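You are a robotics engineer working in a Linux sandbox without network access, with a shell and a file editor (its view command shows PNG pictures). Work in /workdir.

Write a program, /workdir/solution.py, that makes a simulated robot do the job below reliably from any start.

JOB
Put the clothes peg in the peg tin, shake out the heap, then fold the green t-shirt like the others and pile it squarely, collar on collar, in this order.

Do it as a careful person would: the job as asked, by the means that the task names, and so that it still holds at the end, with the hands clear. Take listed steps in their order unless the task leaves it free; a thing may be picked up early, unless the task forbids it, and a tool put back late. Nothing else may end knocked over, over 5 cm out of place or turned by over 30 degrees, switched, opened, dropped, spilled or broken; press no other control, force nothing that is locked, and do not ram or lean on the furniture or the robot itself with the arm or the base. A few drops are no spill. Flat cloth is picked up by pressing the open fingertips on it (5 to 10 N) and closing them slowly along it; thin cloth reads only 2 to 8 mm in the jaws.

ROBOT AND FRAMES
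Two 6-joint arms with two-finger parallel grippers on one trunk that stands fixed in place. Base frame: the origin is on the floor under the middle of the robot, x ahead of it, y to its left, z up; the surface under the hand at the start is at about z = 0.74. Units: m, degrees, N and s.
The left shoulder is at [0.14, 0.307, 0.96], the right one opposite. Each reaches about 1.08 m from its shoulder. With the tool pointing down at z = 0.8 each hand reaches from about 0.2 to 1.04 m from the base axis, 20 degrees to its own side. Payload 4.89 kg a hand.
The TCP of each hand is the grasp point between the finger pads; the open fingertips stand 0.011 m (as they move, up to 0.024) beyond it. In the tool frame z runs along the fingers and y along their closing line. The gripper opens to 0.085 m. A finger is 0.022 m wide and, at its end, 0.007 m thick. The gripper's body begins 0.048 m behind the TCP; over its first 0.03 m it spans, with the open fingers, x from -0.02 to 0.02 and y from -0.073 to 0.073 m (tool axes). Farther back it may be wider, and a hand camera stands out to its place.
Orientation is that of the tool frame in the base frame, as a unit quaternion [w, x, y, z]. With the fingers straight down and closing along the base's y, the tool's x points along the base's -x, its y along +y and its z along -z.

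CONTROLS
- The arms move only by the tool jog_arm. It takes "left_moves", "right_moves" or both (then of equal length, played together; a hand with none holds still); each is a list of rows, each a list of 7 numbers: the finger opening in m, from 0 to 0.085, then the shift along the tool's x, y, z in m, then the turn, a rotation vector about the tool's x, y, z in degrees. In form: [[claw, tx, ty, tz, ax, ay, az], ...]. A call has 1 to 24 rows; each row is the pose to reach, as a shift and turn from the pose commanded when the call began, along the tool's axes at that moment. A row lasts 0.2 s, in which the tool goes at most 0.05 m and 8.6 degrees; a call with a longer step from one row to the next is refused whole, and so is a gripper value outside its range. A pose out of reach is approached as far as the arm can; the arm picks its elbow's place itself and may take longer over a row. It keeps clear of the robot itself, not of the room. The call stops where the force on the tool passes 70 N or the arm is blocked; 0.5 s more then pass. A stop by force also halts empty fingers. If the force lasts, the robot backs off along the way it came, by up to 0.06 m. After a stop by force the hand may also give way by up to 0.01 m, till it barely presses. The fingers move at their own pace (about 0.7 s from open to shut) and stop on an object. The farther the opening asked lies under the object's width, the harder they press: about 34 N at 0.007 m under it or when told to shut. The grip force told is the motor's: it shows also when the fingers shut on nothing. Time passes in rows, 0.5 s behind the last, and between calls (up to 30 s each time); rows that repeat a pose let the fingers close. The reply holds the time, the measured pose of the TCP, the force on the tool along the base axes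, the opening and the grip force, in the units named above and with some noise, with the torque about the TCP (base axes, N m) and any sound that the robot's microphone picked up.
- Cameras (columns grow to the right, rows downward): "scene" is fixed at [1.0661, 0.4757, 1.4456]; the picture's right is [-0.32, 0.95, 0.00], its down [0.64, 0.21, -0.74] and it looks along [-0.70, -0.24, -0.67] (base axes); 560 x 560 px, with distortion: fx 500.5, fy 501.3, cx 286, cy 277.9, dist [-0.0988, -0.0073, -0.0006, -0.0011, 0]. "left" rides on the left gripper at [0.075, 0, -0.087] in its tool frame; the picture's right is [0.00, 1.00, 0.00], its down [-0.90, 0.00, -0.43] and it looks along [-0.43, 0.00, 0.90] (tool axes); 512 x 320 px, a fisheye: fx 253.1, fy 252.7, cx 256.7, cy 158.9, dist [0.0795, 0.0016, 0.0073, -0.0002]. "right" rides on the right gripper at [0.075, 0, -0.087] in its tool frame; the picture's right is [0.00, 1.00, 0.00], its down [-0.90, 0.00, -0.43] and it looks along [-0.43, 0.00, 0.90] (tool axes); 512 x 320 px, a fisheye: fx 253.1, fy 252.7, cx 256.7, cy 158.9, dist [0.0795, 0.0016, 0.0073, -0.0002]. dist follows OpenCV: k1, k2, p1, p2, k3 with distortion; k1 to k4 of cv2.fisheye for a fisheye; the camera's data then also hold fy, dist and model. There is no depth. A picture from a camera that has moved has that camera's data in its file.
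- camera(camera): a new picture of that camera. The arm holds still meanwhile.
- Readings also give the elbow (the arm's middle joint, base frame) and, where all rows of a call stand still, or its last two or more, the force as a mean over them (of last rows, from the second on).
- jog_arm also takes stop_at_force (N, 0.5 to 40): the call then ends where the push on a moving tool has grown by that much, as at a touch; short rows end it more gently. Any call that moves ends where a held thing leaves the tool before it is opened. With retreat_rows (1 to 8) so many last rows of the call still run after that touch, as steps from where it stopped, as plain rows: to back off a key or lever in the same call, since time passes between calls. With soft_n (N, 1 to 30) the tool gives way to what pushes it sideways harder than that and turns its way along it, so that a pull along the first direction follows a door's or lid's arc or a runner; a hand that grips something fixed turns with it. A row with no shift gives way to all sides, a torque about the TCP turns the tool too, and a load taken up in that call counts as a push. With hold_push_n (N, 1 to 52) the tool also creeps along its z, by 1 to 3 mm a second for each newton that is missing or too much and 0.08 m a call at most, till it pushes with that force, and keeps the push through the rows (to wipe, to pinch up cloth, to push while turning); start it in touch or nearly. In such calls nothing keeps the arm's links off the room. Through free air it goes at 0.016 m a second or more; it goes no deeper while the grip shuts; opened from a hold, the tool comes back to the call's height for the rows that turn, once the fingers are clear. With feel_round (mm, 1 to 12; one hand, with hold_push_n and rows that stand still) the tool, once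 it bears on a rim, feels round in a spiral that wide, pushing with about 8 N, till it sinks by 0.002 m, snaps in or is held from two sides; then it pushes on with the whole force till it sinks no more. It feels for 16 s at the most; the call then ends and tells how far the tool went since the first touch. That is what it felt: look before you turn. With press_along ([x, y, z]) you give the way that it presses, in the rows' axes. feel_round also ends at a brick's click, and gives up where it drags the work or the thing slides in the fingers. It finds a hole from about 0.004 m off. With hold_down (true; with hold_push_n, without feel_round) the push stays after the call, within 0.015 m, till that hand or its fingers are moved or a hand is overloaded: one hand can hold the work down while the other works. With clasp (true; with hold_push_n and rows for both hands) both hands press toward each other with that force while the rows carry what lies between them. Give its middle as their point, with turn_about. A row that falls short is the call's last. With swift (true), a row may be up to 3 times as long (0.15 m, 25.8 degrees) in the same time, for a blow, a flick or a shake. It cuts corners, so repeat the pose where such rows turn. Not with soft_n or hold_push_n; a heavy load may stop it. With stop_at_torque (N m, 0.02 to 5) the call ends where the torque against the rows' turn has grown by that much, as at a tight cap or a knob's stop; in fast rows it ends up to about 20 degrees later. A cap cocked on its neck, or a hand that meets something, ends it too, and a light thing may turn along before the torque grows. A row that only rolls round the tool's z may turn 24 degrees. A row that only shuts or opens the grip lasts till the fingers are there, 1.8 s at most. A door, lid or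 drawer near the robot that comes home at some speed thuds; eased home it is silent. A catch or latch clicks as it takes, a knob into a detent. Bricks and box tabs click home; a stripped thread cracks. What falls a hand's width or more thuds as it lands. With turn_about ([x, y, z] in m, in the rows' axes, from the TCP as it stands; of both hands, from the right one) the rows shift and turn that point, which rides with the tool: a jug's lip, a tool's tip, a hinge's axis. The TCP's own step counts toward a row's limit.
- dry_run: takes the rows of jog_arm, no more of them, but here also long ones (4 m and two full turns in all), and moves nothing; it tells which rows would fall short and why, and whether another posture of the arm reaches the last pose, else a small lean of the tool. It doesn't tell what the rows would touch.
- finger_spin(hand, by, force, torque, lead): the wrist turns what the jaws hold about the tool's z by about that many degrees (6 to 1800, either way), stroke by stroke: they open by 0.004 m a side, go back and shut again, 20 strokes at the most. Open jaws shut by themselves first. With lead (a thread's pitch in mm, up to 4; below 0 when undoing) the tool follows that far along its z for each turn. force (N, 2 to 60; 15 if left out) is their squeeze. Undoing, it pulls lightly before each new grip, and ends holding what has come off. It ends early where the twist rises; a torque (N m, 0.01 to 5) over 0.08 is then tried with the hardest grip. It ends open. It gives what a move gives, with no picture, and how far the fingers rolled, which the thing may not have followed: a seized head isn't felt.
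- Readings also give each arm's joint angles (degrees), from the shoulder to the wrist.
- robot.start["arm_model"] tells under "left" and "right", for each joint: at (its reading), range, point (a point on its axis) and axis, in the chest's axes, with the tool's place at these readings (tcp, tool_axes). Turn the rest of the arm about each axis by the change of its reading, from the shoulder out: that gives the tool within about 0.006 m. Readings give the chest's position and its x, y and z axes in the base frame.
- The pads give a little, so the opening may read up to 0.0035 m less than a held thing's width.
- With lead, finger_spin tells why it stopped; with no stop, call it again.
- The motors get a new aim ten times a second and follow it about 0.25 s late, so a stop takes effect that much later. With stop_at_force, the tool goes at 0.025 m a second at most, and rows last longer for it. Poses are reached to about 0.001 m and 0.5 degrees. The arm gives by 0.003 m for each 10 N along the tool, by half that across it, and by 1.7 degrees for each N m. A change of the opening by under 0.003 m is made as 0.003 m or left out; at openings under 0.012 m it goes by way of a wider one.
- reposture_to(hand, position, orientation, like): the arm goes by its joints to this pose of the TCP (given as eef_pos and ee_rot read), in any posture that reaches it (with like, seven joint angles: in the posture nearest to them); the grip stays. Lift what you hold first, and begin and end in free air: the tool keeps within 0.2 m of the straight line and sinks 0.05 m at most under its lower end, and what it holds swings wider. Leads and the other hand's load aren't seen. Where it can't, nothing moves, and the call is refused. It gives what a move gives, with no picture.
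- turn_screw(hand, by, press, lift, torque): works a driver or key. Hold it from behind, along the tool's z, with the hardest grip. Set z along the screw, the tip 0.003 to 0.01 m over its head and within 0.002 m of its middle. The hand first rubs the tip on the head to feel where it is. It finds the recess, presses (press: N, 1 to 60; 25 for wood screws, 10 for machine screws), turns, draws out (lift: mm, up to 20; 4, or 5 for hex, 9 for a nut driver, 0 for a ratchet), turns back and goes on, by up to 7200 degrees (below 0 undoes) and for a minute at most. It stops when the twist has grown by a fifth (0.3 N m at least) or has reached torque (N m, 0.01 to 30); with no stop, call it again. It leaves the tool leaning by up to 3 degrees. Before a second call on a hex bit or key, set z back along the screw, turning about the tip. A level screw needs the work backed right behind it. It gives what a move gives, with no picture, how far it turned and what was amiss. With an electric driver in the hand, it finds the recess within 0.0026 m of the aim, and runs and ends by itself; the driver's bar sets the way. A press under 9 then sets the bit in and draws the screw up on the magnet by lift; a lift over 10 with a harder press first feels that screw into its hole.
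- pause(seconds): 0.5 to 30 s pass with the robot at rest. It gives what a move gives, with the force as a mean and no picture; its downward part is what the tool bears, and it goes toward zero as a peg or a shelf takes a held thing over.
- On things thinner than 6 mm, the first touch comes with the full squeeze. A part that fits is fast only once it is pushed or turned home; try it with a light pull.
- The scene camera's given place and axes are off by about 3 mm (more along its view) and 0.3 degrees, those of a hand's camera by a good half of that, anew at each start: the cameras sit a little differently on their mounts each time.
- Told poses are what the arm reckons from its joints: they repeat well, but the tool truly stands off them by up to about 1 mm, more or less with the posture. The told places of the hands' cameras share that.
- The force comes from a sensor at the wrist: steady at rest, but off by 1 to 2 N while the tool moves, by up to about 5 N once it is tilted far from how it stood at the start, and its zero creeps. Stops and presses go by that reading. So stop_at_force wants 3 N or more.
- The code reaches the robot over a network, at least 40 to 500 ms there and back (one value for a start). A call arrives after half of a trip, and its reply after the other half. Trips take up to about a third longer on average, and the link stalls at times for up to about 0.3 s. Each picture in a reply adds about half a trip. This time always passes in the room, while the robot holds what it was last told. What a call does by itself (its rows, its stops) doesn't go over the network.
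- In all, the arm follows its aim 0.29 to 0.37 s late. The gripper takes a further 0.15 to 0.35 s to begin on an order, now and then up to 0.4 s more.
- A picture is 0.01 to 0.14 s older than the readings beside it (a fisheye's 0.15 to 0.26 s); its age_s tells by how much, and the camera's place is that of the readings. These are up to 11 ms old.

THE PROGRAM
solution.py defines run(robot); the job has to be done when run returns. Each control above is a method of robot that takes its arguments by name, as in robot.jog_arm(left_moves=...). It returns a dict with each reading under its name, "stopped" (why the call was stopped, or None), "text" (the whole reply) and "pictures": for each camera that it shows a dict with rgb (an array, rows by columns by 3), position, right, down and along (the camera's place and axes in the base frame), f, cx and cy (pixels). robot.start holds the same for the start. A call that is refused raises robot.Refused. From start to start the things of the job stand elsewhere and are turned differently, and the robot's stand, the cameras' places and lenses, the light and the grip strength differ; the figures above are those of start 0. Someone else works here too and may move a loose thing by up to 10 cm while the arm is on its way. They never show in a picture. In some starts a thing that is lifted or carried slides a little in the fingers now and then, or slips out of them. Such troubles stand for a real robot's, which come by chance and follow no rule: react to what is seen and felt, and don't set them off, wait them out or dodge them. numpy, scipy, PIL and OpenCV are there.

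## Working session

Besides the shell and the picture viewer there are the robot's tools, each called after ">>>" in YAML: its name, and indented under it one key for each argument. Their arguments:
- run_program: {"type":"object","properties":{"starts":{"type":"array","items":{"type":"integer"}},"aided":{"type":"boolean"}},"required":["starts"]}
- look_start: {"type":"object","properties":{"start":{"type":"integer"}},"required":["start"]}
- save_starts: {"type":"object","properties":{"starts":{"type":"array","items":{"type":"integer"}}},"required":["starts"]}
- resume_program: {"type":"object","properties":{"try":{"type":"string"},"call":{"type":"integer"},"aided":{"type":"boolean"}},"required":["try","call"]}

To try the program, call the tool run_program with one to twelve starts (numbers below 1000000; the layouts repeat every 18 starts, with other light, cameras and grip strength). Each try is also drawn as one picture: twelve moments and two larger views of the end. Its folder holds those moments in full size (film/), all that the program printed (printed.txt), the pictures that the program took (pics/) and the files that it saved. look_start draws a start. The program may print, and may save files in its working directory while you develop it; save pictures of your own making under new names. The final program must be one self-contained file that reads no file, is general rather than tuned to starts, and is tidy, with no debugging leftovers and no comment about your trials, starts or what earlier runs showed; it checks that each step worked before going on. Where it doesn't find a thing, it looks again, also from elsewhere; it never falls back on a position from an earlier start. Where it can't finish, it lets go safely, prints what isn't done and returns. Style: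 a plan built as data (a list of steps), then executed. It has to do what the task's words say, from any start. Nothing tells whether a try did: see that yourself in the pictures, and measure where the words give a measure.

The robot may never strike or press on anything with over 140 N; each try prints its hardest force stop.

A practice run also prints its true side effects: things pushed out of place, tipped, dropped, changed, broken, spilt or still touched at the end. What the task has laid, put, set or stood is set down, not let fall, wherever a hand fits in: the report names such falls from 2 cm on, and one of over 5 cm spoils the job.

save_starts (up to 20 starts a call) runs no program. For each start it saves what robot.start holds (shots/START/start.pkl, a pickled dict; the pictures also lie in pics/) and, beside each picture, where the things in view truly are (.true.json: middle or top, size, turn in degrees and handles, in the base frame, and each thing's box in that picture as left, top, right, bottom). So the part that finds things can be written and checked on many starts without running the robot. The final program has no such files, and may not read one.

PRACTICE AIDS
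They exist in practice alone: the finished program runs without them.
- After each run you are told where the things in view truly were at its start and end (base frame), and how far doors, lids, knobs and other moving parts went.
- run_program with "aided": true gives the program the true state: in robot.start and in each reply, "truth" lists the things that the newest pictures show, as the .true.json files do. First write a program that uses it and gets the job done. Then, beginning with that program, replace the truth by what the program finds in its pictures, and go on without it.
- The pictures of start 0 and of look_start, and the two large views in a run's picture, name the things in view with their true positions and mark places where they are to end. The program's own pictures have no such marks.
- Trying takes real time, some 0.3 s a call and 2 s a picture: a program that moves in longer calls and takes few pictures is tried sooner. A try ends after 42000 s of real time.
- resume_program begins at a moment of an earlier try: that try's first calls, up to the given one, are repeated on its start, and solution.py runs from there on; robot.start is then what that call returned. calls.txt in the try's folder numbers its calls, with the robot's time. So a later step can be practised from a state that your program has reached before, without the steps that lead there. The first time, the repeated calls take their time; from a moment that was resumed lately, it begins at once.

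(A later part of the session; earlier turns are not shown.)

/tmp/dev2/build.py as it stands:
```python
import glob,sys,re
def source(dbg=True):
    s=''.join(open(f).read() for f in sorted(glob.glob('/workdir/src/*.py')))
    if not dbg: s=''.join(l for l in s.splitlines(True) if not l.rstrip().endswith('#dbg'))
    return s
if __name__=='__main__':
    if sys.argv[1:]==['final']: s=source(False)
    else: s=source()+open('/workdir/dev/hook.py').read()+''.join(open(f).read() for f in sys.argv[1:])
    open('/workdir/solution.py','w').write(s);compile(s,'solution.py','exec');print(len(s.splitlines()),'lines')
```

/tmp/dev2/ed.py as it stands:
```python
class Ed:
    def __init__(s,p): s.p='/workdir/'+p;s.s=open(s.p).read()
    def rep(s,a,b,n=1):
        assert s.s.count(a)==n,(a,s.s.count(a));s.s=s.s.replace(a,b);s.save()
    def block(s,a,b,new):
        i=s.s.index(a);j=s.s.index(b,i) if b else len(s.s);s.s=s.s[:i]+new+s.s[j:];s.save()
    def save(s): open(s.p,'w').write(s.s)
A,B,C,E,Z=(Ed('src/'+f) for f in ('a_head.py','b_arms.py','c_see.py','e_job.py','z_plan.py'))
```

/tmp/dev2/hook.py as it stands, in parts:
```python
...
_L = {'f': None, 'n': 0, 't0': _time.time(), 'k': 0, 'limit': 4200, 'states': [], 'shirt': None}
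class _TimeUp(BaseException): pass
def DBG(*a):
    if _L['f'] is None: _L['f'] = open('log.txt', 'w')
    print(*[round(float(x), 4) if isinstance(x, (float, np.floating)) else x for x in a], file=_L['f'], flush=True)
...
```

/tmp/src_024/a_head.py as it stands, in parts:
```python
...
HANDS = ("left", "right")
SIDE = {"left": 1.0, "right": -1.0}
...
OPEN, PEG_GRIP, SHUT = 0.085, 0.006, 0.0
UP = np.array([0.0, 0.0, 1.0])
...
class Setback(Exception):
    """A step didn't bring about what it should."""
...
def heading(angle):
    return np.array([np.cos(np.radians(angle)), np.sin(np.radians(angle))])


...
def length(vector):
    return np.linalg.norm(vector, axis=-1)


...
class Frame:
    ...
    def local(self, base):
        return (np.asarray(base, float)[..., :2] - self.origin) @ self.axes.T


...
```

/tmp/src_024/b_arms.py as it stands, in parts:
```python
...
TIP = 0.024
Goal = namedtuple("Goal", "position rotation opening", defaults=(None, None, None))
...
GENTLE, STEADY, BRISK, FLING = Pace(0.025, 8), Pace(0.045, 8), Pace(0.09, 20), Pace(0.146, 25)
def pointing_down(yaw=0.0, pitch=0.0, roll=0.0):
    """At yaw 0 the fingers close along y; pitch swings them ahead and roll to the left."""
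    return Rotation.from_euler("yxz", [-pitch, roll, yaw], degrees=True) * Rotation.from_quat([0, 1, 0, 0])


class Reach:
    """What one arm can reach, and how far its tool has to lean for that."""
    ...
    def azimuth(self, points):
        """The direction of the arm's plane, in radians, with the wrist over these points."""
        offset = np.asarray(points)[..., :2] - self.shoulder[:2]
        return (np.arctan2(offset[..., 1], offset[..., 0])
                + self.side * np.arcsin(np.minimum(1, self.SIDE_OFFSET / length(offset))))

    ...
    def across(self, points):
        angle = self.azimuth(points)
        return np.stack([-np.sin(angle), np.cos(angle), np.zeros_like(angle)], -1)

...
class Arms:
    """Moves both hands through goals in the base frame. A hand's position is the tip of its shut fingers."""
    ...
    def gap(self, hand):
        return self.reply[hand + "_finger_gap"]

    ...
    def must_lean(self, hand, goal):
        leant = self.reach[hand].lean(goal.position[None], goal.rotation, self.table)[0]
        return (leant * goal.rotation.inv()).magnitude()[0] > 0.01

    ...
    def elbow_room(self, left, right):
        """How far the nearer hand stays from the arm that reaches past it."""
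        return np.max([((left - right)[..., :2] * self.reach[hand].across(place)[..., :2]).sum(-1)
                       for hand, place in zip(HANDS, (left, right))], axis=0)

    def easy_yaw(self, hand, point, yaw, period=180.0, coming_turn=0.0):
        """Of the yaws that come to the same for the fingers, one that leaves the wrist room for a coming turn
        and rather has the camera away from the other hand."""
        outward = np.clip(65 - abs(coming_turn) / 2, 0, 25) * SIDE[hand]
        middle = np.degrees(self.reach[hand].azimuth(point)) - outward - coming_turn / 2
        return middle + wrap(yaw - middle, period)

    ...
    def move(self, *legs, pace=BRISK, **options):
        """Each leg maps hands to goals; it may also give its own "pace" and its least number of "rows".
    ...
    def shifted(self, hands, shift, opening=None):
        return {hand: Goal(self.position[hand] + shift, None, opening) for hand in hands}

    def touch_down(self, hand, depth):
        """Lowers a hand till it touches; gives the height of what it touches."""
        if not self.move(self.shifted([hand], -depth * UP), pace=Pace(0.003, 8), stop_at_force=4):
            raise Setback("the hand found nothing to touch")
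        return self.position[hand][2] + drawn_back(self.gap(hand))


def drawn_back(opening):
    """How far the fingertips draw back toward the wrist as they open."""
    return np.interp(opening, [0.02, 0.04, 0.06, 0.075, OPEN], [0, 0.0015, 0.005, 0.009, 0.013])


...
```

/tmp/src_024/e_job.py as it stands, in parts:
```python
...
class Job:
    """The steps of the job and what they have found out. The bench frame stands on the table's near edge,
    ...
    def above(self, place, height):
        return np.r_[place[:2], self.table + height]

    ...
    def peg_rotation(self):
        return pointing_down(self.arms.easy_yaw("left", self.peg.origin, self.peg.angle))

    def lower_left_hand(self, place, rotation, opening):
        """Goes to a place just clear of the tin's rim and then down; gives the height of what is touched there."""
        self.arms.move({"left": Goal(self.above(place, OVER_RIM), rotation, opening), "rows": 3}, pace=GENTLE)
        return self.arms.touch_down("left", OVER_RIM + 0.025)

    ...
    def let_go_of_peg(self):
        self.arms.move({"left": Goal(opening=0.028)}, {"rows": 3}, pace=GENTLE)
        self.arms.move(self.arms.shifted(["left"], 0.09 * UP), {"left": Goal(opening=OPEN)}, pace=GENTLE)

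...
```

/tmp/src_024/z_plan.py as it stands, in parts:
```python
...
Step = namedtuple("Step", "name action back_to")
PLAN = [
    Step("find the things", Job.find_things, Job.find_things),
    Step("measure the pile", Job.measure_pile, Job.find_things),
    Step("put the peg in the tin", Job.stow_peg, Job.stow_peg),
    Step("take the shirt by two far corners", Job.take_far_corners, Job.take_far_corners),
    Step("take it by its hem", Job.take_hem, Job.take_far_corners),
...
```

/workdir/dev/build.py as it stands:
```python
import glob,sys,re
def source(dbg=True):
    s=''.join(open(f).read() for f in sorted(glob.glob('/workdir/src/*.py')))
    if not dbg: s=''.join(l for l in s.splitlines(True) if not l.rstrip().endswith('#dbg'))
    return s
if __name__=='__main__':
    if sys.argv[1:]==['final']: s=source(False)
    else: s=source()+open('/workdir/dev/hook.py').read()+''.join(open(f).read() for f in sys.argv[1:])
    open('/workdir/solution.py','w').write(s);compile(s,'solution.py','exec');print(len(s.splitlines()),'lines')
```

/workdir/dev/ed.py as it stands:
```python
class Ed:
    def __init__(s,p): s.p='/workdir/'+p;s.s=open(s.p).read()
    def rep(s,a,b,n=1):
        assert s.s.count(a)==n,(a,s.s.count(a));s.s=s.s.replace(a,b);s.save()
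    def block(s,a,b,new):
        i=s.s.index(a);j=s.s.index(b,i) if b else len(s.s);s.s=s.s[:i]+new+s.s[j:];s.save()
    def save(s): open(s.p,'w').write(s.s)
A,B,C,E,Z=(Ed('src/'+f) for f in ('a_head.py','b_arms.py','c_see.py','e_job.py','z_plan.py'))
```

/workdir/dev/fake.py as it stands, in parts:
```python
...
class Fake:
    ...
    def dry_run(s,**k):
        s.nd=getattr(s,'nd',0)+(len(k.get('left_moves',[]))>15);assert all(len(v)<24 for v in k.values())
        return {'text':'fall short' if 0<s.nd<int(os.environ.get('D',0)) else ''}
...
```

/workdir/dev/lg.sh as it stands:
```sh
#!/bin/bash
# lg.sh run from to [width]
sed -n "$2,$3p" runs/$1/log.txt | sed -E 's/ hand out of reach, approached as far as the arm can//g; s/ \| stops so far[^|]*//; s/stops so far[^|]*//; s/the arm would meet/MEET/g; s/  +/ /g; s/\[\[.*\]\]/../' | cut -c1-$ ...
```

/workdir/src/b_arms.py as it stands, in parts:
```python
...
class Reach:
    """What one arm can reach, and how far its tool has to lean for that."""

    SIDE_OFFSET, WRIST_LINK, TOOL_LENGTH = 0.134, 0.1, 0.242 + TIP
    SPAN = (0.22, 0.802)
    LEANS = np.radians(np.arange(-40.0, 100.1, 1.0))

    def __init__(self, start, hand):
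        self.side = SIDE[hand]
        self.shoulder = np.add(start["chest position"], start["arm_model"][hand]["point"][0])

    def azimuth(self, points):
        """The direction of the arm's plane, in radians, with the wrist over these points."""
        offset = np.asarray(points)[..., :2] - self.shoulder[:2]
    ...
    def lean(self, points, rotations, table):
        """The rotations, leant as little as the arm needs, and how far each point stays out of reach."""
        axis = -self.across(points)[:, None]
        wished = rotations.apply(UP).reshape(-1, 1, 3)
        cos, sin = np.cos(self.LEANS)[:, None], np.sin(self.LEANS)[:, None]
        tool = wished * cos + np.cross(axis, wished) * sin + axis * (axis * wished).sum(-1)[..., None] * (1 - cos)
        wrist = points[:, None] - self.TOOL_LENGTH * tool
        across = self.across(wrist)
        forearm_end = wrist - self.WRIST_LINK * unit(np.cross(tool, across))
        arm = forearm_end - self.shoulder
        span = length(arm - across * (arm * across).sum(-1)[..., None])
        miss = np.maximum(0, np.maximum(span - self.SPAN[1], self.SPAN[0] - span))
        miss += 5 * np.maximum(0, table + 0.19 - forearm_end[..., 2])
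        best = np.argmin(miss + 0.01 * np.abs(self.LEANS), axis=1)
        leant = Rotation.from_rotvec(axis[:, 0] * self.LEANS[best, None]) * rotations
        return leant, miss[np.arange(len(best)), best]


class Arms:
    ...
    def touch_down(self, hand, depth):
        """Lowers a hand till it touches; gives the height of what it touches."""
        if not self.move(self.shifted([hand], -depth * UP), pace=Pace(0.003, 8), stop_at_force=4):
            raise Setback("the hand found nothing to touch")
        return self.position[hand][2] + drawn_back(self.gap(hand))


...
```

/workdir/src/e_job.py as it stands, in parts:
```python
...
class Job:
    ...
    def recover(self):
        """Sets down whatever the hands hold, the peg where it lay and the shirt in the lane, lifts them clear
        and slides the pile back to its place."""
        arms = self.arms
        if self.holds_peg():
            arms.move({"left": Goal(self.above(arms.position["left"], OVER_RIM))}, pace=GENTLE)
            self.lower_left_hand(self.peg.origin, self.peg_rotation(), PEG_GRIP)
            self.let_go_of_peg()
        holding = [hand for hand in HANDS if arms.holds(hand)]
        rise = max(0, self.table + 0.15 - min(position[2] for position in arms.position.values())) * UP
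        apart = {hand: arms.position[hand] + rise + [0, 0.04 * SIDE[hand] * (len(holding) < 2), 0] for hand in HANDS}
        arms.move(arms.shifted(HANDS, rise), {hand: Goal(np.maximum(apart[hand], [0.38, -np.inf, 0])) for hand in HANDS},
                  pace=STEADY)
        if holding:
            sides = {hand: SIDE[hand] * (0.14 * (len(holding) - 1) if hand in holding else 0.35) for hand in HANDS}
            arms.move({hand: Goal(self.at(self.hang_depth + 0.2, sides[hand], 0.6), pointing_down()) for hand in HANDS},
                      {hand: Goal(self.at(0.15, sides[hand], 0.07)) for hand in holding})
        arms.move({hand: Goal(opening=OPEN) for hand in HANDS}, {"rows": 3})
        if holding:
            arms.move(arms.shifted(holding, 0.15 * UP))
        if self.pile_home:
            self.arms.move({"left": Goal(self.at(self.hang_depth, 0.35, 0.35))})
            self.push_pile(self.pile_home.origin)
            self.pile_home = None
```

```bash
cd /workdir && cat > dev/near.py <<'EOF'

_L['limit'] = 1500
def _near(job):
    a = job.arms; a.table = 0.745; r = a.reach['left']; rob = job.robot.r
    a.move({'left': Goal(np.array([0.42, 0.33, 0.95]), pointing_down(-20), 0.04), 'right': Goal(np.array([0.5, -0.3, 1.2]))})
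    for az in (-50, -25, 0, 20):
        for d in (0.19, 0.21, 0.235, 0.26, 0.28, 0.3, 0.32):
            p = np.r_[r.shoulder[:2] + d * heading(az), a.table]; s = ''
            model = np.degrees((r.lean(p[None], pointing_down(), a.table)[0] * pointing_down().inv()).magnitude()[0])
            for dy in (-90, -45, 0, 45, 90, 150):
                res = '--'; why = ''
                for lean in range(0, 45, 4):
                    rot = Rotation.from_rotvec(r.across(p) * np.radians(lean)) * pointing_down(np.degrees(r.azimuth(p)) + dy)
                    back = a.rotation['left'].inv()
                    row = [0.04] + back.apply(p - rot.apply(TIP * UP) - a.tcp['left']).tolist() + (back * rot).as_rotvec(degrees=True).tolist()
                    t = rob.dry_run(left_moves=[row])['text']
                    if 'fall short' not in t: res = f'{lean:2d}'; break
                    if lean == 0: why = 'P' if 'another posture' in t else 'n'
                    if lean == 0 and dy == 0 and d == 0.235: DBG('T', t[:400])
                s += f' {res}{why:1}'
            DBG('NEAR', az, d, p[:2], round(model), s)
    raise _TimeUp()
PLAN[:] = [Step("harness", _near, _near)]
EOF
python3 dev/build.py dev/near.py
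```

```text
1593 lines
```

>>> run_program:
  starts: [73]
  aided: true

```text
start 73: the program ran to its end; ended at 251 s after 663 calls; force stops 0; side effects: none; picture: runs/025_start73/film.png
truly, at the start (base frame, m): clothes peg middle [0.272, 0.318, 0.753], turned 88.0 degrees; peg tin top [0.358, 0.418, 0.751], turned -93.0 degrees; green work t-shirt middle [0.487, 0.105, 0.801], its own corners (two of the hem, then the upper outer ends) [[0.574, 0.079, 0.748], [0.532, 0.092, 0.748], [0.557, 0.156, 0.764], [0.565, 0.14, 0.748]], the middle of its top edge [0.468, 0.111, 0.843], 10% lying open; peg tin middle [0.358, 0.418, 0.767], turned -93.0 degrees; grey work shorts middle [0.682, 0.609, 0.786], its own corners (two of the hem, then the upper outer ends) [[0.648, 0.552, 0.753], [0.752, 0.523, 0.753], [0.734, 0.711, 0.753], [0.615, 0.63, 0.753]], the middle of its top edge [0.59, 0.69, 0.753], 20% lying open; small laundry basket middle [0.684, 0.61, 0.792], turned -85.0 degrees
truly, at the end (base frame, m): clothes peg middle [0.272, 0.318, 0.753], turned 88.0 degrees; peg tin top [0.358, 0.418, 0.751], turned -93.0 degrees; green work t-shirt middle [0.487, 0.105, 0.801], its own corners (two of the hem, then the upper outer ends) [[0.574, 0.079, 0.748], [0.532, 0.092, 0.748], [0.557, 0.156, 0.764], [0.565, 0.14, 0.748]], the middle of its top edge [0.468, 0.111, 0.843], 10% lying open; peg tin middle [0.358, 0.418, 0.767], turned -93.0 degrees; grey work shorts middle [0.682, 0.609, 0.786], its own corners (two of the hem, then the upper outer ends) [[0.648, 0.552, 0.753], [0.752, 0.523, 0.753], [0.734, 0.711, 0.753], [0.615, 0.63, 0.753]], the middle of its top edge [0.59, 0.69, 0.753], 20% lying open; small laundry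 basket middle [0.684, 0.61, 0.792], turned -85.0 degrees
```

```bash
cd /workdir && cut -c1-420 runs/025_start73/log.txt
```

```text
== STEP harness after call 0
  1[   2|  2.6] 4 sw l:[0.42  0.33  0.974] F[0 1 0] g40.5 r:[ 0.501 -0.3    1.224] F[0 0 0] g85.3 
NEAR -50 0.19 [0.182 0.275] 37  44n 40n 24n 36n 44n 36n
NEAR -50 0.21 [0.195 0.259] 31  16n 16n 16n 16n 16n 16n
T left hand would fall short: row 1 (row 1: the arm would meet the robot's body; short by 0.07 m and 1.0 degrees; no clear posture reaches the last pose from here; it does with the tool turned by [-14.0, 4.0, 0.0] degrees about the base axes)
NEAR -50 0.235 [0.211 0.24 ] 24  12n 12n 12n 12P 12n 12P
NEAR -50 0.26 [0.227 0.221] 18   4n  4n  4n  4n  4n  4n
NEAR -50 0.28 [0.24  0.206] 14   0   0   0   0   0   0 
NEAR -50 0.3 [0.253 0.19 ] 9   0   0   0   0   0   0 
NEAR -50 0.32 [0.266 0.175] 5   0   0   0   0   0   0 
NEAR -25 0.19 [0.232 0.34 ] 37  24P 24P 24n 24P 24P --P
NEAR -25 0.21 [0.25  0.331] 31  16P 16P 16n 16P 16P --P
T left hand would fall short: row 1 (row 1: the arm would meet the robot's body; short by 0.047 m and 6.0 degrees; no clear posture reaches the last pose from here; it does with the tool turned by [-15.0, -3.0, 0.0] degrees about the base axes)
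NEAR -25 0.235 [0.273 0.321] 24  12P 12P 12n 12P 12P 12P
NEAR -25 0.26 [0.296 0.31 ] 18   4n  4n  4n  4n  4n  4n
NEAR -25 0.28 [0.314 0.302] 14   0   0   0   0   0   0 
NEAR -25 0.3 [0.332 0.293] 9   0   0   0   0   0   0 
NEAR -25 0.32 [0.35  0.285] 5   0   0   0   0   0   0 
NEAR 0 0.19 [0.25 0.42] 37  24P 24P 24n 24P 24P --P
NEAR 0 0.21 [0.27 0.42] 31  16P 16P 16n 16P 16P --P
T left hand would fall short: row 1 (row 1: the arm would meet the robot's body; short by 0.049 m and 11.0 degrees; no clear posture reaches the last pose from here; it does with the tool turned by [-12.0, -9.0, 0.0] degrees about the base axes)
NEAR 0 0.235 [0.295 0.42 ] 24  12P 12P 12n 12P 12P --P
NEAR 0 0.26 [0.32 0.42] 18   4n  4n  4n  4n  4n --n
NEAR 0 0.28 [0.34 0.42] 14   0   0   0   0   0  --P
NEAR 0 0.3 [0.36 0.42] 9   0   0   0   0   0  --P
NEAR 0 0.32 [0.38 0.42] 5   0   0   0   0   0  --P
NEAR 20 0.19 [0.239 0.485] 37  24P 24P 24n 24P 24P --P
NEAR 20 0.21 [0.257 0.492] 31  16P 16P 16n 16P 16P --P
T left hand would fall short: row 1 (row 1: the arm would meet the robot's body; short by 0.067 m and 16.0 degrees; no clear posture reaches the last pose from here; it does with the tool turned by [-9.0, -12.0, 0.0] degrees about the base axes)
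NEAR 20 0.235 [0.281 0.5  ] 24  12P 12P 12n 12P 12P --P
NEAR 20 0.26 [0.304 0.509] 18   4n  4n  4n  4n  4n --n
NEAR 20 0.28 [0.323 0.516] 14   0   0   0   0   0  --P
NEAR 20 0.3 [0.342 0.523] 9   0   0   0   0   0  --P
NEAR 20 0.32 [0.361 0.53 ] 5   0   0   0   0   0  --P
TIME UP
END
```

```bash
cd /workdir/dev && diff -r ../src /tmp/src_024 && echo same; cat > sp.py <<'EOF'
from u import *
st=pickle.load(open('/workdir/shots/0/start.pkl','rb'))
A=Arms(types.SimpleNamespace(start=st));r=A.reach['left']
for m in (0.22,0.18,0.17,0.165,0.16):
    Reach.SPAN=(m,0.802)
    print(m,[[round(np.degrees((r.lean(np.r_[r.shoulder[:2]+d*heading(-25),0.745+h][None],pointing_down(),0.745)[0]*pointing_down().inv()).magnitude()[0])) for d in (0.19,0.21,0.235,0.26,0.28,0.3)] for h in (0,0.075)])
EOF
python3 sp.py; cat pegonly.py pegdrop.py; grep -n "def lower_left_hand" -A 32 ../src/e_job.py
```

```text
same
0.22 [[37, 31, 24, 18, 14, 9], [28, 22, 16, 10, 6, 2]]
0.18 [[28, 22, 16, 10, 6, 1], [16, 11, 6, 1, 0, 0]]
0.17 [[25, 20, 14, 8, 4, 0], [13, 8, 4, 0, 0, 0]]
0.165 [[24, 19, 13, 7, 3, 0], [11, 7, 2, 0, 0, 0]]
0.16 [[23, 18, 12, 6, 2, 0], [10, 6, 1, 0, 0, 0]]

del PLAN[3:]
_L['limit'] = 1500

del PLAN[3:]
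_L['limit'] = 1500
_put = Job.put_peg_in_tin
def _drop(job):
    """Test only: lets the peg go once near the tin's rim, as a slip would."""
    Job.put_peg_in_tin = _put
    rng = np.random.default_rng(int(abs(job.tin.origin.sum()) * 1e6 + abs(job.table) * 1e7))
    d = rng.uniform(0.04, 0.085); way = job.peg.origin - job.tin.origin; part = d / length(way)
    y0 = job.arms.easy_yaw("left", job.peg.origin, job.peg.angle)
    job.arms.move({"left": Goal(job.above(job.tin.origin + part * way, OVER_RIM), pointing_down(job.tin_yaw() + part * (y0 - job.tin_yaw())))}, pace=GENTLE)
    DBG('DROP', d)
    job.arms.move({"left": Goal(opening=0.03)}, {"rows": 3}, pace=GENTLE)
    raise Setback("test drop")
Job.put_peg_in_tin = _drop
MOST_SETBACKS = 4
146:    def lower_left_hand(self, place, rotation, opening):
147-        """Goes to a place just clear of the tin's rim and then down; gives the height of what is touched there."""
148-        self.arms.move({"left": Goal(self.above(place, OVER_RIM), rotation, opening), "rows": 3}, pace=GENTLE)
149-        return self.arms.touch_down("left", OVER_RIM + 0.025)
150-
151-    def is_over_tin(self, places):
152-        return np.abs(self.tin.local(places)).max(-1) < TIN_WIDTH / 2
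153-
154-    def draw_peg_clear(self):
155-        """Draws the peg away from the tin with the fingertips, if there is no room for a finger between them."""
156-        fingers = along_lines(self.peg.base(SQUARE * [0.035, 0.085]))
157-        if self.is_over_tin(fingers).any() and not self.is_over_tin(self.peg.origin):
158-            away = unit(self.peg.origin - self.tin.origin)
159-            self.lower_left_hand(self.peg.origin + 0.005 * away, self.peg_rotation(), PEG_GRIP)
160-            self.arms.move(self.arms.shifted(["left"], np.r_[0.05 * away, 0]), pace=Pace(0.008, 8), hold_push_n=4)
161-            self.arms.move(self.arms.shifted(["left"], 0.07 * UP), pace=GENTLE)
162-            self.look_at_peg()
163-
164-    def pick_up_peg(self):
165-        """Takes the peg from the table, or from the tin's rim if it has slipped onto that."""
166-        arms, place, ground = self.arms, self.peg.origin, self.table
167-        if self.is_over_tin(place):
168-            arms.move({"left": Goal(self.above(place, TIN_HEIGHT), self.peg_rotation(), 0.04)}, pace=GENTLE)
169-        else:
170-            ground = self.lower_left_hand(place, self.peg_rotation(), 0.04)
171-        arms.move(arms.shifted(["left"], 0.002 * UP), {"left": Goal(opening=PEG_GRIP)}, {"rows": 3}, pace=GENTLE)
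172-        if not self.holds_peg():
173-            raise Setback("the peg isn't between the fingers")
174-        arms.table = ground
175-        arms.move({"left": Goal(self.above(place, OVER_RIM))}, pace=GENTLE)
176-
177-    def tin_from_afar(self):
178-        """The tin as the fixed camera finds it, or else as it was last seen."""
```

```bash
cd /workdir/dev && cat > e29.py <<'EOF'
from ed import *
B.rep('    SPAN = (0.22, 0.802)\n','    SPAN, WRIST_CLEARANCE = (0.17, 0.802), 0.29\n')
B.rep('''        miss += 5 * np.maximum(0, table + 0.19''','''        miss += np.maximum(0, self.WRIST_CLEARANCE - length((wrist - self.shoulder)[..., :2]))
        miss += 5 * np.maximum(0, table + 0.19''')
B.rep('''        return self.position[hand][2] + drawn_back(self.gap(hand))
''','''        dip = np.abs(self.rotation[hand].inv().apply(UP)) @ [0.011, self.gap(hand) / 2 + 0.007, 0]
        return self.position[hand][2] + drawn_back(self.gap(hand)) - dip
''')
E.rep('''            ground = self.lower_left_hand(place, self.peg_rotation(), 0.04)
''','''            ground = self.lower_left_hand(place, self.peg_rotation(), 0.04)
            if arms.must_lean("left", Goal(self.above(place, 0), self.peg_rotation())):
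                arms.move(arms.shifted(["left"], 0.001 * UP, 0.021), {"rows": 3}, pace=GENTLE)
                arms.touch_down("left", 0.025)
''')
E.block('''        rise = max(0, self.table + 0.15''','        if holding:\n            sides','''        heights = {hand: arms.position[hand][2] - self.table for hand in HANDS}
        rise = max(0, 0.15 - min(heights.values()))
        lifted = {hand: Goal(arms.position[hand] + rise * (heights[hand] < 0.4) * UP) for hand in HANDS}
        parting = [0, 0.04 * (len(holding) < 2), 0]
        arms.move(lifted, {hand: Goal(np.maximum(goal.position + np.multiply(SIDE[hand], parting), [0.38, -0.75, 0]))
                           for hand, goal in lifted.items()}, pace=STEADY)
''')
E.rep('''        parting = [0, 0.04 * (len(holding) < 2), 0]
        arms.move(lifted, {hand: Goal(np.maximum(goal.position + np.multiply(SIDE[hand], parting), [0.38, -0.75, 0]))
''','''        parting = np.array([0, 0.04, 0]) * (len(holding) < 2 and arms.elbow_room(**arms.position) < 0.3)
        arms.move(lifted, {hand: Goal(np.maximum(goal.position + SIDE[hand] * parting, [0.38, -np.inf, 0]))
''')
EOF
python3 e29.py; cat > near.py <<'EOF'

_L['limit'] = 1500
def _near(job):
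    a = job.arms; a.table = 0.745; r = a.reach['left']; rob = job.robot.r
    a.move({'left': Goal(np.array([0.42, 0.33, 0.95]), pointing_down(-20), 0.04), 'right': Goal(np.array([0.5, -0.3, 1.2]))})
    for az in (-35, 0):
        for d in (0.19, 0.21, 0.235, 0.26, 0.29):
            s = ''
            for h in (-0.01, 0.04, 0.08, 0.13, 0.2, 0.3, 0.4, 0.72):
                p = np.r_[r.shoulder[:2] + d * heading(az), a.table + h]
                s += f" {np.degrees((r.lean(p[None], pointing_down(), a.table)[0] * pointing_down().inv()).magnitude()[0]):2.0f}"
                for dy in (-115, -70, -25, 20, 65, 110):
                    rot = r.lean(p[None], pointing_down(np.degrees(r.azimuth(p)) + dy), a.table)[0][0]
                    back = a.rotation['left'].inv()
                    row = [0.085] + back.apply(p - rot.apply(TIP * UP) - a.tcp['left']).tolist() + (back * rot).as_rotvec(degrees=True).tolist()
                    t = rob.dry_run(left_moves=[row])['text']
                    s += '.' if 'fall short' not in t else 'M' if 'would meet' in t else 'j'
            DBG('NEAR', az, f'{d:.3f}', s)
    raise _TimeUp()
PLAN[:] = [Step("harness", _near, _near)]
EOF
cd ..; python3 dev/build.py dev/near.py
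```

```text
1597 lines
```

>>> run_program:
  starts: [73]
  aided: true

```text
start 73: the program ran to its end; ended at 183 s after 481 calls; force stops 0; side effects: none; picture: runs/026_start73/film.png
truly, at the start (base frame, m): clothes peg middle [0.272, 0.318, 0.753], turned 88.0 degrees; peg tin top [0.358, 0.418, 0.751], turned -93.0 degrees; green work t-shirt middle [0.487, 0.105, 0.801], its own corners (two of the hem, then the upper outer ends) [[0.574, 0.079, 0.748], [0.532, 0.092, 0.748], [0.557, 0.156, 0.764], [0.565, 0.14, 0.748]], the middle of its top edge [0.468, 0.111, 0.843], 10% lying open; peg tin middle [0.358, 0.418, 0.767], turned -93.0 degrees; grey work shorts middle [0.682, 0.609, 0.786], its own corners (two of the hem, then the upper outer ends) [[0.648, 0.552, 0.753], [0.752, 0.523, 0.753], [0.734, 0.711, 0.753], [0.615, 0.63, 0.753]], the middle of its top edge [0.59, 0.69, 0.753], 20% lying open; small laundry basket middle [0.684, 0.61, 0.792], turned -85.0 degrees
truly, at the end (base frame, m): clothes peg middle [0.272, 0.318, 0.753], turned 88.0 degrees; peg tin top [0.358, 0.418, 0.751], turned -93.0 degrees; green work t-shirt middle [0.487, 0.105, 0.801], its own corners (two of the hem, then the upper outer ends) [[0.574, 0.079, 0.748], [0.532, 0.092, 0.748], [0.557, 0.156, 0.764], [0.565, 0.14, 0.748]], the middle of its top edge [0.468, 0.111, 0.843], 10% lying open; peg tin middle [0.358, 0.418, 0.767], turned -93.0 degrees; grey work shorts middle [0.682, 0.609, 0.786], its own corners (two of the hem, then the upper outer ends) [[0.648, 0.552, 0.753], [0.752, 0.523, 0.753], [0.734, 0.711, 0.753], [0.615, 0.63, 0.753]], the middle of its top edge [0.59, 0.69, 0.753], 20% lying open; small laundry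 basket middle [0.684, 0.61, 0.792], turned -85.0 degrees
```

```bash
cd /workdir && cut -c1-200 $(ls -d runs/*_start73 | tail -1)/log.txt
```

```text
== STEP harness after call 0
  1[   2|  2.6] 4 sw l:[0.42  0.33  0.974] F[0 1 0] g40.5 r:[ 0.501 -0.3    1.224] F[0 0 0] g85.3 
NEAR -35 0.190  28...... 28...... 28...... 28...... 28...... 28...... 28...... 28......
NEAR -35 0.210  21...... 21...... 21...... 21...... 21...... 21...... 21...... 21......
NEAR -35 0.235  14...... 14...... 14...... 14...... 14...... 14...... 14...... 14......
NEAR -35 0.260   9......  8......  8......  8......  8......  8......  8......  8......
NEAR -35 0.290   2......  0......  0......  0......  0......  0......  0......  0......
NEAR 0 0.190  28...... 28...... 28...... 28...... 28...... 28...... 28...... 28......
NEAR 0 0.210  21...... 21...... 21...... 21...... 21...... 21...... 21...... 21......
NEAR 0 0.235  14...... 14...... 14...... 14...... 14...... 14...... 14...... 14......
NEAR 0 0.260   9......  8......  8......  8......  8......  8......  8......  8......
NEAR 0 0.290   2......  0......  0......  0......  0......  0......  0......  0......
TIME UP
END
```

```bash
cd /workdir && cat > dev/pegnear.py <<'EOF'

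del PLAN[3:]
_L['limit'] = 1500
_put = Job.put_peg_in_tin
def _move(job):
    """Test only: sets the peg down once as near the shoulder as the table allows, lying across the arm."""
    Job.put_peg_in_tin = _put
    r = job.arms.reach['left']
    P = np.array([r.shoulder[:2] + d * heading(az) for d in np.arange(0.2, 0.4, 0.005) for az in range(-40, 10, 3)])
    p = P[(job.bench.local(P)[:, 0] > 0.02) & (length(P - job.tin.origin) > 0.125)][0]
    DBG('MOVED', p, length(p - r.shoulder[:2]), job.table)
    job.lower_left_hand(p, pointing_down(job.arms.easy_yaw('left', p, np.degrees(r.azimuth(p)) + 85)), PEG_GRIP)
    job.let_go_of_peg()
    raise Setback("test move")
Job.put_peg_in_tin = _move
MOST_SETBACKS = 4
def _end(job): DBG('TABLE', job.table, job.pile_top)
PLAN.append(Step('harness', _end, _end))
EOF
python3 dev/build.py dev/pegnear.py
```

```text
1595 lines
```

>>> run_program:
  starts: [73,7,9,139,11]
  aided: true

```text
start 73: the program ran to its end; ended at 155 s after 87 calls; force stops 0; side effects: wash peg on the floor; picture: runs/027_start73/film.png
truly, at the start (base frame, m): clothes peg middle [0.272, 0.318, 0.753], turned 88.0 degrees; peg tin top [0.358, 0.418, 0.751], turned -93.0 degrees; green work t-shirt middle [0.487, 0.105, 0.801], its own corners (two of the hem, then the upper outer ends) [[0.574, 0.079, 0.748], [0.532, 0.092, 0.748], [0.557, 0.156, 0.764], [0.565, 0.14, 0.748]], the middle of its top edge [0.468, 0.111, 0.843], 10% lying open; peg tin middle [0.358, 0.418, 0.767], turned -93.0 degrees; grey work shorts middle [0.682, 0.609, 0.786], its own corners (two of the hem, then the upper outer ends) [[0.648, 0.552, 0.753], [0.752, 0.523, 0.753], [0.734, 0.711, 0.753], [0.615, 0.63, 0.753]], the middle of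 its top edge [0.59, 0.69, 0.753], 20% lying open; small laundry basket middle [0.684, 0.61, 0.792], turned -85.0 degrees
truly, at the end (base frame, m): clothes peg middle [-0.253, 0.08, 0.013], turned -143.0 degrees; peg tin top [0.358, 0.418, 0.751], turned -93.0 degrees; green work t-shirt middle [0.487, 0.105, 0.801], its own corners (two of the hem, then the upper outer ends) [[0.574, 0.079, 0.748], [0.532, 0.092, 0.748], [0.557, 0.156, 0.764], [0.565, 0.14, 0.748]], the middle of its top edge [0.468, 0.111, 0.843], 10% lying open
Setback in 'put the peg in the tin': test move
Setback in 'put the peg in the tin': the peg isn't between the fingers
Setback in 'put the peg in the tin': the peg isn't between the fingers
Setback in 'put the peg in the tin': the peg isn't between the fingers
Setback in 'put the peg in the tin': the peg is no longer to be seen
Not done: put the peg in the tin; harness

start 7: the program ran to its end; ended at 112 s after 73 calls; force stops 0; side effects: none; picture: runs/027_start7/film.png
truly, at the start (base frame, m): clothes peg middle [0.345, 0.351, 0.738], turned -172.0 degrees; peg tin top [0.427, 0.528, 0.736], turned -61.0 degrees; green work t-shirt middle [0.499, 0.147, 0.772], its own corners (two of the hem, then the upper outer ends) [[0.388, 0.147, 0.734], [0.511, 0.174, 0.733], [0.401, 0.052, 0.735], [0.423, 0.218, 0.733]], the middle of its top edge [0.614, 0.108, 0.735], 12% lying open; peg tin middle [0.427, 0.528, 0.752], turned -61.0 degrees; grey work shorts middle [0.78, 0.605, 0.772], its own corners (two of the hem, then the upper outer ends) [[0.737, 0.554, 0.738], [0.837, 0.51, 0.738], [0.847, 0.699, 0.738], [0.717, 0.636, 0.738]], the middle of its top edge [0.701, 0.699, 0.738], 20% lying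 open
truly, at the end (base frame, m): clothes peg middle [0.428, 0.528, 0.742], turned 164.0 degrees; peg tin top [0.429, 0.531, 0.736], turned -61.0 degrees; green work t-shirt middle [0.499, 0.147, 0.772], its own corners (two of the hem, then the upper outer ends) [[0.388, 0.147, 0.734], [0.511, 0.174, 0.733], [0.401, 0.052, 0.735], [0.423, 0.218, 0.733]], the middle of its top edge [0.614, 0.108, 0.735], 12% lying open; peg tin middle [0.429, 0.531, 0.752], turned -61.0 degrees; grey work shorts middle [0.78, 0.605, 0.772], its own corners (two of the hem, then the upper outer ends) [[0.737, 0.554, 0.738], [0.837, 0.51, 0.738], [0.847, 0.699, 0.738], [0.717, 0.636, 0.738]], the middle of its top edge [0.701, 0.699, 0.738], 20% lying open; small laundry basket middle [0.782, 0.606, 0.777], turned -93.0 degrees
Setback in 'put the peg in the tin': the peg isn't between the fingers
Setback in 'put the peg in the tin': test move
Done: the peg is in its tin and the green t-shirt lies folded on the pile.

start 9: the program ran to its end; ended at 118 s after 90 calls; force stops 0; side effects: wash peg on the floor; picture: runs/027_start9/film.png
truly, at the start (base frame, m): clothes peg middle [0.35, 0.38, 0.746], turned 14.0 degrees; peg tin top [0.33, 0.531, 0.744], turned -71.0 degrees; green work t-shirt middle [0.5, 0.137, 0.78], its own corners (two of the hem, then the upper outer ends) [[0.61, 0.149, 0.742], [0.49, 0.109, 0.741], [0.587, 0.242, 0.743], [0.582, 0.075, 0.741]], the middle of its top edge [0.381, 0.163, 0.743], 12% lying open; peg tin middle [0.33, 0.531, 0.76], turned -71.0 degrees; folded blue t-shirt middle [0.458, -0.333, 0.769], turned -178.0 degrees
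truly, at the end (base frame, m): peg tin top [0.33, 0.531, 0.744], turned -71.0 degrees; green work t-shirt middle [0.5, 0.137, 0.78], its own corners (two of the hem, then the upper outer ends) [[0.61, 0.149, 0.742], [0.49, 0.109, 0.741], [0.587, 0.242, 0.743], [0.582, 0.075, 0.741]], the middle of its top edge [0.381, 0.163, 0.743], 12% lying open
Setback in 'put the peg in the tin': test move
Setback in 'put the peg in the tin': the peg isn't between the fingers
Setback in 'put the peg in the tin': a move was cut short: stopped in row 4 (left hand): the held thing left the tool; the commanded pose is now the measured one
Setback in 'put the peg in the tin': the peg is no longer to be seen
Setback in 'put the peg in the tin': the peg is no longer to be seen
Not done: put the peg in the tin; harness

start 139: the program ran to its end; ended at 140 s after 87 calls; force stops 0; side effects: wash peg on the floor; wash peg was dropped, not set down; clothes peg was let fall 70 cm into its place; picture: runs/027_start139/film.png
truly, at the start (base frame, m): clothes peg middle [0.296, 0.265, 0.755], turned 101.0 degrees; peg tin top [0.347, 0.428, 0.753], turned -115.0 degrees; green work t-shirt middle [0.497, 0.089, 0.789], its own corners (two of the hem, then the upper outer ends) [[0.388, 0.068, 0.751], [0.504, 0.118, 0.75], [0.419, -0.023, 0.752], [0.409, 0.144, 0.75]], the middle of its top edge [0.617, 0.073, 0.752], 12% lying open; peg tin middle [0.347, 0.428, 0.769], turned -115.0 degrees; grey work shorts middle [0.687, 0.593, 0.788], its own corners (two of the hem, then the upper outer ends) [[0.654, 0.534, 0.755], [0.76, 0.51, 0.755], [0.735, 0.697, 0.755], [0.619, 0.611, 0.755]], the middle of its top edge [0.591, 0.669, 0.755], 20% lying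 open; small laundry basket middle [0.689, 0.593, 0.794], turned -82.0 degrees
truly, at the end (base frame, m): peg tin top [0.347, 0.428, 0.753], turned -115.0 degrees; green work t-shirt middle [0.497, 0.089, 0.789], its own corners (two of the hem, then the upper outer ends) [[0.388, 0.068, 0.751], [0.504, 0.118, 0.75], [0.419, -0.023, 0.752], [0.409, 0.144, 0.75]], the middle of its top edge [0.617, 0.073, 0.752], 12% lying open
Setback in 'put the peg in the tin': test move
Setback in 'put the peg in the tin': the peg isn't between the fingers
Setback in 'put the peg in the tin': the peg isn't between the fingers
Setback in 'put the peg in the tin': the peg isn't between the fingers
Setback in 'put the peg in the tin': the peg is no longer to be seen
Not done: put the peg in the tin; harness

start 11: the program ran to its end; ended at 192 s after 174 calls; force stops 0; side effects: none; picture: runs/027_start11/film.png
truly, at the start (base frame, m): clothes peg middle [0.316, 0.269, 0.739], turned 157.0 degrees; peg tin top [0.408, 0.458, 0.737], turned 140.0 degrees; green work t-shirt middle [0.507, 0.115, 0.773], its own corners (two of the hem, then the upper outer ends) [[0.398, 0.095, 0.735], [0.515, 0.144, 0.734], [0.428, 0.004, 0.736], [0.42, 0.171, 0.734]], the middle of its top edge [0.627, 0.098, 0.736], 12% lying open; grey work shorts middle [0.701, 0.617, 0.773], its own corners (two of the hem, then the upper outer ends) [[0.668, 0.559, 0.74], [0.774, 0.533, 0.739], [0.75, 0.721, 0.74], [0.633, 0.636, 0.739]], the middle of its top edge [0.606, 0.695, 0.739], 20% lying open; peg tin middle [0.408, 0.458, 0.753], turned 140.0 degrees; small laundry basket middle [0.703, 0.618, 0.778], turned -83.0 degrees
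truly, at the end (base frame, m): clothes peg middle [0.248, 0.352, 0.739], turned 108.0 degrees; peg tin top [0.408, 0.458, 0.737], turned 140.0 degrees; green work t-shirt middle [0.507, 0.115, 0.773], its own corners (two of the hem, then the upper outer ends) [[0.398, 0.095, 0.735], [0.515, 0.144, 0.734], [0.428, 0.004, 0.736], [0.42, 0.171, 0.734]], the middle of its top edge [0.627, 0.098, 0.736], 12% lying open
Setback in 'put the peg in the tin': test move
Setback in 'put the peg in the tin': the peg doesn't keep still
Setback in 'put the peg in the tin': the peg doesn't keep still
Setback in 'put the peg in the tin': the peg doesn't keep still
Setback in 'put the peg in the tin': the peg doesn't keep still
Not done: put the peg in the tin; harness
```

```bash
cd /workdir && for d in runs/027_*; do echo "$d $(grep -E 'MOVED|SETBACK|TABLE|red in|would meet|leant|Error' $d/log.txt | cut -c1-120 | tr '\n' ';') $(grep -o "'clothes peg', 'centre': [^]]*]" $d/truth.txt | uniq | cut -c26- | tr '\n' ' ')"; done
```

```text
runs/027_start11 MOVED [0.249 0.355] 0.2 0.733;SETBACK test move;SETBACK the peg doesn't keep still;SETBACK the peg doesn't keep still;SETBACK the peg doesn't keep still;SETBACK the peg doesn't keep still; [0.316, 0.269, 0.739] [0.248, 0.352, 0.739] 
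runs/027_start139 MOVED [0.236 0.326] 0.2 0.7489;SETBACK test move;SETBACK the peg isn't between the fingers;SETBACK the peg isn't between the fingers;SETBACK the peg isn't between the fingers;SETBACK the peg is no longer to be seen; [0.296, 0.265, 0.755] [0.234, 0.327, 0.755] [0.229, 0.327, 0.755] [0.222, 0.326, 0.755] [0.19, 0.375, 0.015] 
runs/027_start7 SETBACK the peg isn't between the fingers;MOVED [0.294 0.366] 0.24 0.7317;SETBACK test move;red in tin 5.64 [0.03  0.024];TABLE 0.7316 0.7707; [0.345, 0.351, 0.738] [0.404, 0.303, 0.738] [0.294, 0.361, 0.738] [0.295, 0.361, 0.778] [0.428, 0.528, 0.742] 
runs/027_start73 MOVED [0.226 0.308] 0.2 0.7461;SETBACK test move;SETBACK the peg isn't between the fingers;SETBACK the peg isn't between the fingers;SETBACK the peg isn't between the fingers;SETBACK the peg is no longer to be seen; [0.272, 0.318, 0.753] [0.226, 0.312, 0.753] [0.219, 0.312, 0.753] [0.212, 0.312, 0.753] [-0.253, 0.08, 0.013] 
runs/027_start9 MOVED [0.249 0.355] 0.2 0.7395;SETBACK test move;SETBACK the peg isn't between the fingers;SETBACK a move was cut short: stopped in row 4 (left hand): the held thing left the tool; the commanded pose is now the ;SETBACK the peg is no longer to be seen;SETBACK the peg is no longer to be seen; [0.35, 0.38, 0.746] [0.248, 0.353, 0.746] [0.242, 0.351, 0.746] [-0.035, 0.407, 0.006] 
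```

```bash
cd /workdir && for s in 139 9; do n=$(grep -n "test move" runs/027_start$s/log.txt | cut -d: -f1); echo "## $s"; dev/lg.sh 027_start$s $((n+8)) $((n+66)) 92 | grep -v "pic \|tin score\|_tin\|STEP\| sw " ; done; n=$(grep -n "test move" runs/027_start11/log.txt | cut -d: -f1); dev/lg.sh 027_start11 $((n+8)) $((n+20)) 92 | grep -v "pic "; python3 dev/mont.py 4 300 300 $(ls runs/027_start11/s*peg.png | sed -n 3,6p)
```

```text
## 139
 show s08_peg Frame([0.23205, 0.32958],98.130)
 show s09_peg Frame([0.23122, 0.33006],99.462)
 show s10_peg Frame([0.23257, 0.32964],97.696)
 39[ 67| 62.2] 3 l:[0.243 0.332 0.817] F[1 0 0] g40.3 
 40[ 70| 65.8] 24 st l:[0.243 0.332 0.781] F[0 0 1] g40.3 stopped in row 14 (left hand): the
 41[ 71| 67.5] 4 l:[0.243 0.332 0.782] F[ 1 -1 0] g21.2 
 42[ 72| 69.0] 9 st l:[0.244 0.332 0.778] F[0 0 0] g21.2 stopped in row 4 (left hand): the f
 43[ 74| 71.3] 5 l:[0.243 0.332 0.78 ] F[1 0 2] g6.8 
SETBACK the peg isn't between the fingers
 44[ 76| 74.0] 9 l:[0.38 0.329 0.923] F[ 0 0 -1] g6.8 r:[ 0.56 -0.39 1.183] F[-2 -1 -1] g85.
 show s12_peg Frame([0.22592, 0.32854],94.970)
 show s13_peg Frame([0.22617, 0.32876],97.125)
 52[ 86| 84.9] 3 l:[0.236 0.332 0.817] F[1 0 0] g40.3 
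 53[ 89| 88.5] 24 st l:[0.238 0.333 0.781] F[ 0 -1 2] g40.3 stopped in row 14 (left hand): t
 54[ 90| 90.3] 4 l:[0.238 0.332 0.782] F[0 0 0] g21.2 
 55[ 91| 91.7] 9 st l:[0.237 0.332 0.778] F[0 0 2] g21.2 stopped in row 4 (left hand): the f
 56[ 94| 94.7] 5 l:[0.238 0.332 0.781] F[1 0 3] g6.5 
SETBACK the peg isn't between the fingers
 57[ 96| 97.4] 9 l:[0.38 0.328 0.921] F[0 0 0] g5.9 r:[ 0.56 -0.39 1.183] F[-1 0 0] g85.1 
 show s15_peg Frame([0.21843, 0.32766],94.574)
 show s16_peg Frame([0.2183, 0.32878],96.911)
 65[ 107|108.8] 3 l:[0.23 0.332 0.816] F[0 0 0] g40.3 
 66[ 109|112.3] 24 st l:[0.23 0.333 0.782] F[1 0 0] g40.3 stopped in row 14 (left hand): the
 67[ 111|114.1] 4 l:[0.23 0.333 0.782] F[1 0 0] g21.2 
 68[ 112|115.5] 9 st l:[0.231 0.333 0.778] F[0 0 1] g21.2 stopped in row 4 (left hand): the 
 69[ 114|117.8] 5 l:[0.23 0.333 0.78 ] F[1 0 0] g6.5 heard: thud
SETBACK the peg isn't between the fingers
 70[ 116|120.5] 9 l:[0.38 0.33 0.923] F[0 0 0] g6.5 r:[ 0.56 -0.391 1.183] F[ 0 -1 0] g85.1 
## 9
 show s08_peg Frame([0.2488, 0.34844],108.435)
 show s09_peg Frame([0.24444, 0.3531],106.260)
 show s10_peg Frame([0.24447, 0.353],105.945)
 39[ 63| 56.0] 3 l:[0.254 0.357 0.808] F[-1 0 -1] g40.3 
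 40[ 66| 59.4] 24 st l:[0.254 0.357 0.771] F[-2 -1 -1] g40.0 stopped in row 14 (left hand): 
 41[ 67| 60.9] 4 l:[0.255 0.357 0.773] F[-1 -1 -2] g21.2 
 42[ 68| 62.2] 9 st l:[0.255 0.357 0.769] F[-1 -1 -2] g21.2 stopped in row 3 (left hand): th
 43[ 70| 64.5] 5 l:[0.255 0.357 0.772] F[-1 -1 3] g5.8 
SETBACK the peg isn't between the fingers
 44[ 72| 66.8] 8 l:[0.38 0.352 0.912] F[-1 0 -1] g6.8 r:[ 0.504 -0.331 1.183] F[ 0 -1 0] g85
 show s12_peg Frame([0.23839, 0.35098],108.435)
 show s13_peg Frame([0.23816, 0.35084],106.858)
 52[ 82| 77.0] 3 l:[0.248 0.355 0.807] F[-1 0 -2] g40.3 
 53[ 85| 80.4] 24 st l:[0.248 0.355 0.772] F[-2 -1 0] g40.3 stopped in row 14 (left hand): t
 54[ 86| 82.0] 4 l:[0.248 0.355 0.773] F[-1 -1 -2] g21.2 
 55[ 87| 83.2] 9 st l:[0.249 0.355 0.769] F[-2 -2 0] g21.2 stopped in row 4 (left hand): the
 56[ 89| 85.4] 5 l:[0.248 0.355 0.772] F[-1 -1 -1] g6.1 stopped in row 4 (left hand): the he
SETBACK a move was cut short: stopped in row 4 (left hand): the held thing left the tool; th
 57[ 91| 87.7] 8 l:[0.391 0.355 0.911] F[-2 0 -2] g6.1 r:[ 0.504 -0.331 1.183] F[-1 0 0] g85
 show s15_peg
SETBACK the peg is no longer to be seen
 73[ 108|102.3] 2 l:[0.405 0.451 1.313] F[-1 0 -1] g85.0 r:[0.405 0.011 1.312] F[0 0 0] g85.
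 33[ 63| 55.6] 4 sw l:[0.314 0.27 0.958] F[0 0 0] g85.1 
 show s08_peg
 35[ 65| 56.7] 1 sw l:[0.314 0.27 0.958] F[0 0 0] g85.1 
 36[ 67| 59.5] 6 sw l:[0.405 0.267 1.306] F[0 0 0] g85.1 r:[ 0.405 -0.17 1.307] F[1 0 0] g85
 39[ 70| 61.8] 6 sw l:[0.256 0.355 0.955] F[0 0 0] g85.1 
 show s09_peg Frame([0.2487, 0.35183],106.504)
 41[ 72| 64.2] 3 sw l:[0.257 0.357 0.829] F[0 0 0] g85.1 
 show s10_peg
```

View /workdir/dev/v.png

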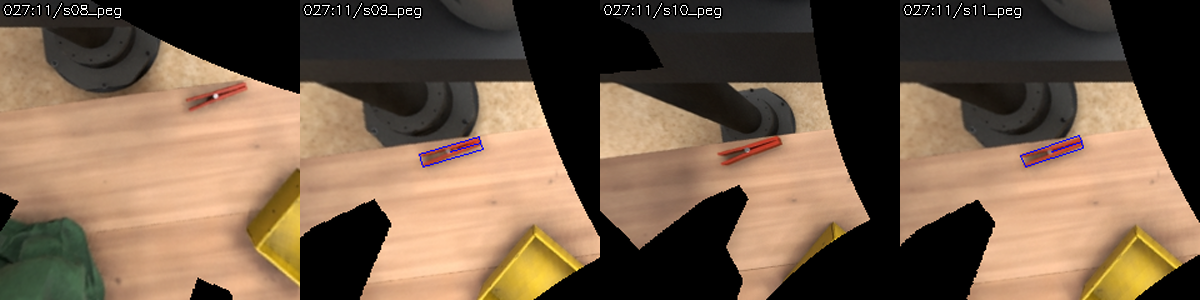

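>>> save_starts:
  starts: [1009,1027,1045,1063,1081,1099,1117,1135,1153,1171,1021,1039,1057,1075,1093,1022,1040,1058,1076,1094]

```text
shots/1009: start.pkl, pics/000_scene.true.json, pics/000_right.true.json, pics/000_left.true.json
shots/1027: start.pkl, pics/000_scene.true.json, pics/000_right.true.json, pics/000_left.true.json
shots/1045: start.pkl, pics/000_scene.true.json, pics/000_right.true.json, pics/000_left.true.json
shots/1063: start.pkl, pics/000_scene.true.json, pics/000_right.true.json, pics/000_left.true.json
shots/1081: start.pkl, pics/000_scene.true.json, pics/000_right.true.json, pics/000_left.true.json
shots/1099: start.pkl, pics/000_scene.true.json, pics/000_right.true.json, pics/000_left.true.json
shots/1117: start.pkl, pics/000_scene.true.json, pics/000_right.true.json, pics/000_left.true.json
shots/1135: start.pkl, pics/000_scene.true.json, pics/000_right.true.json, pics/000_left.true.json
shots/1153: start.pkl, pics/000_scene.true.json, pics/000_right.true.json, pics/000_left.true.json
shots/1171: start.pkl, pics/000_scene.true.json, pics/000_right.true.json, pics/000_left.true.json
shots/1021: start.pkl, pics/000_scene.true.json, pics/000_right.true.json, pics/000_left.true.json
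shots/1039: start.pkl, pics/000_scene.true.json, pics/000_right.true.json, pics/000_left.true.json
shots/1057: start.pkl, pics/000_scene.true.json, pics/000_right.true.json, pics/000_left.true.json
shots/1075: start.pkl, pics/000_scene.true.json, pics/000_right.true.json, pics/000_left.true.json
shots/1093: start.pkl, pics/000_scene.true.json, pics/000_right.true.json, pics/000_left.true.json
shots/1022: start.pkl, pics/000_scene.true.json, pics/000_right.true.json, pics/000_left.true.json
shots/1040: start.pkl, pics/000_scene.true.json, pics/000_right.true.json, pics/000_left.true.json
shots/1058: start.pkl, pics/000_scene.true.json, pics/000_right.true.json, pics/000_left.true.json
shots/1076: start.pkl, pics/000_scene.true.json, pics/000_right.true.json, pics/000_left.true.json
shots/1094: start.pkl, pics/000_scene.true.json, pics/000_right.true.json, pics/000_left.true.json
```

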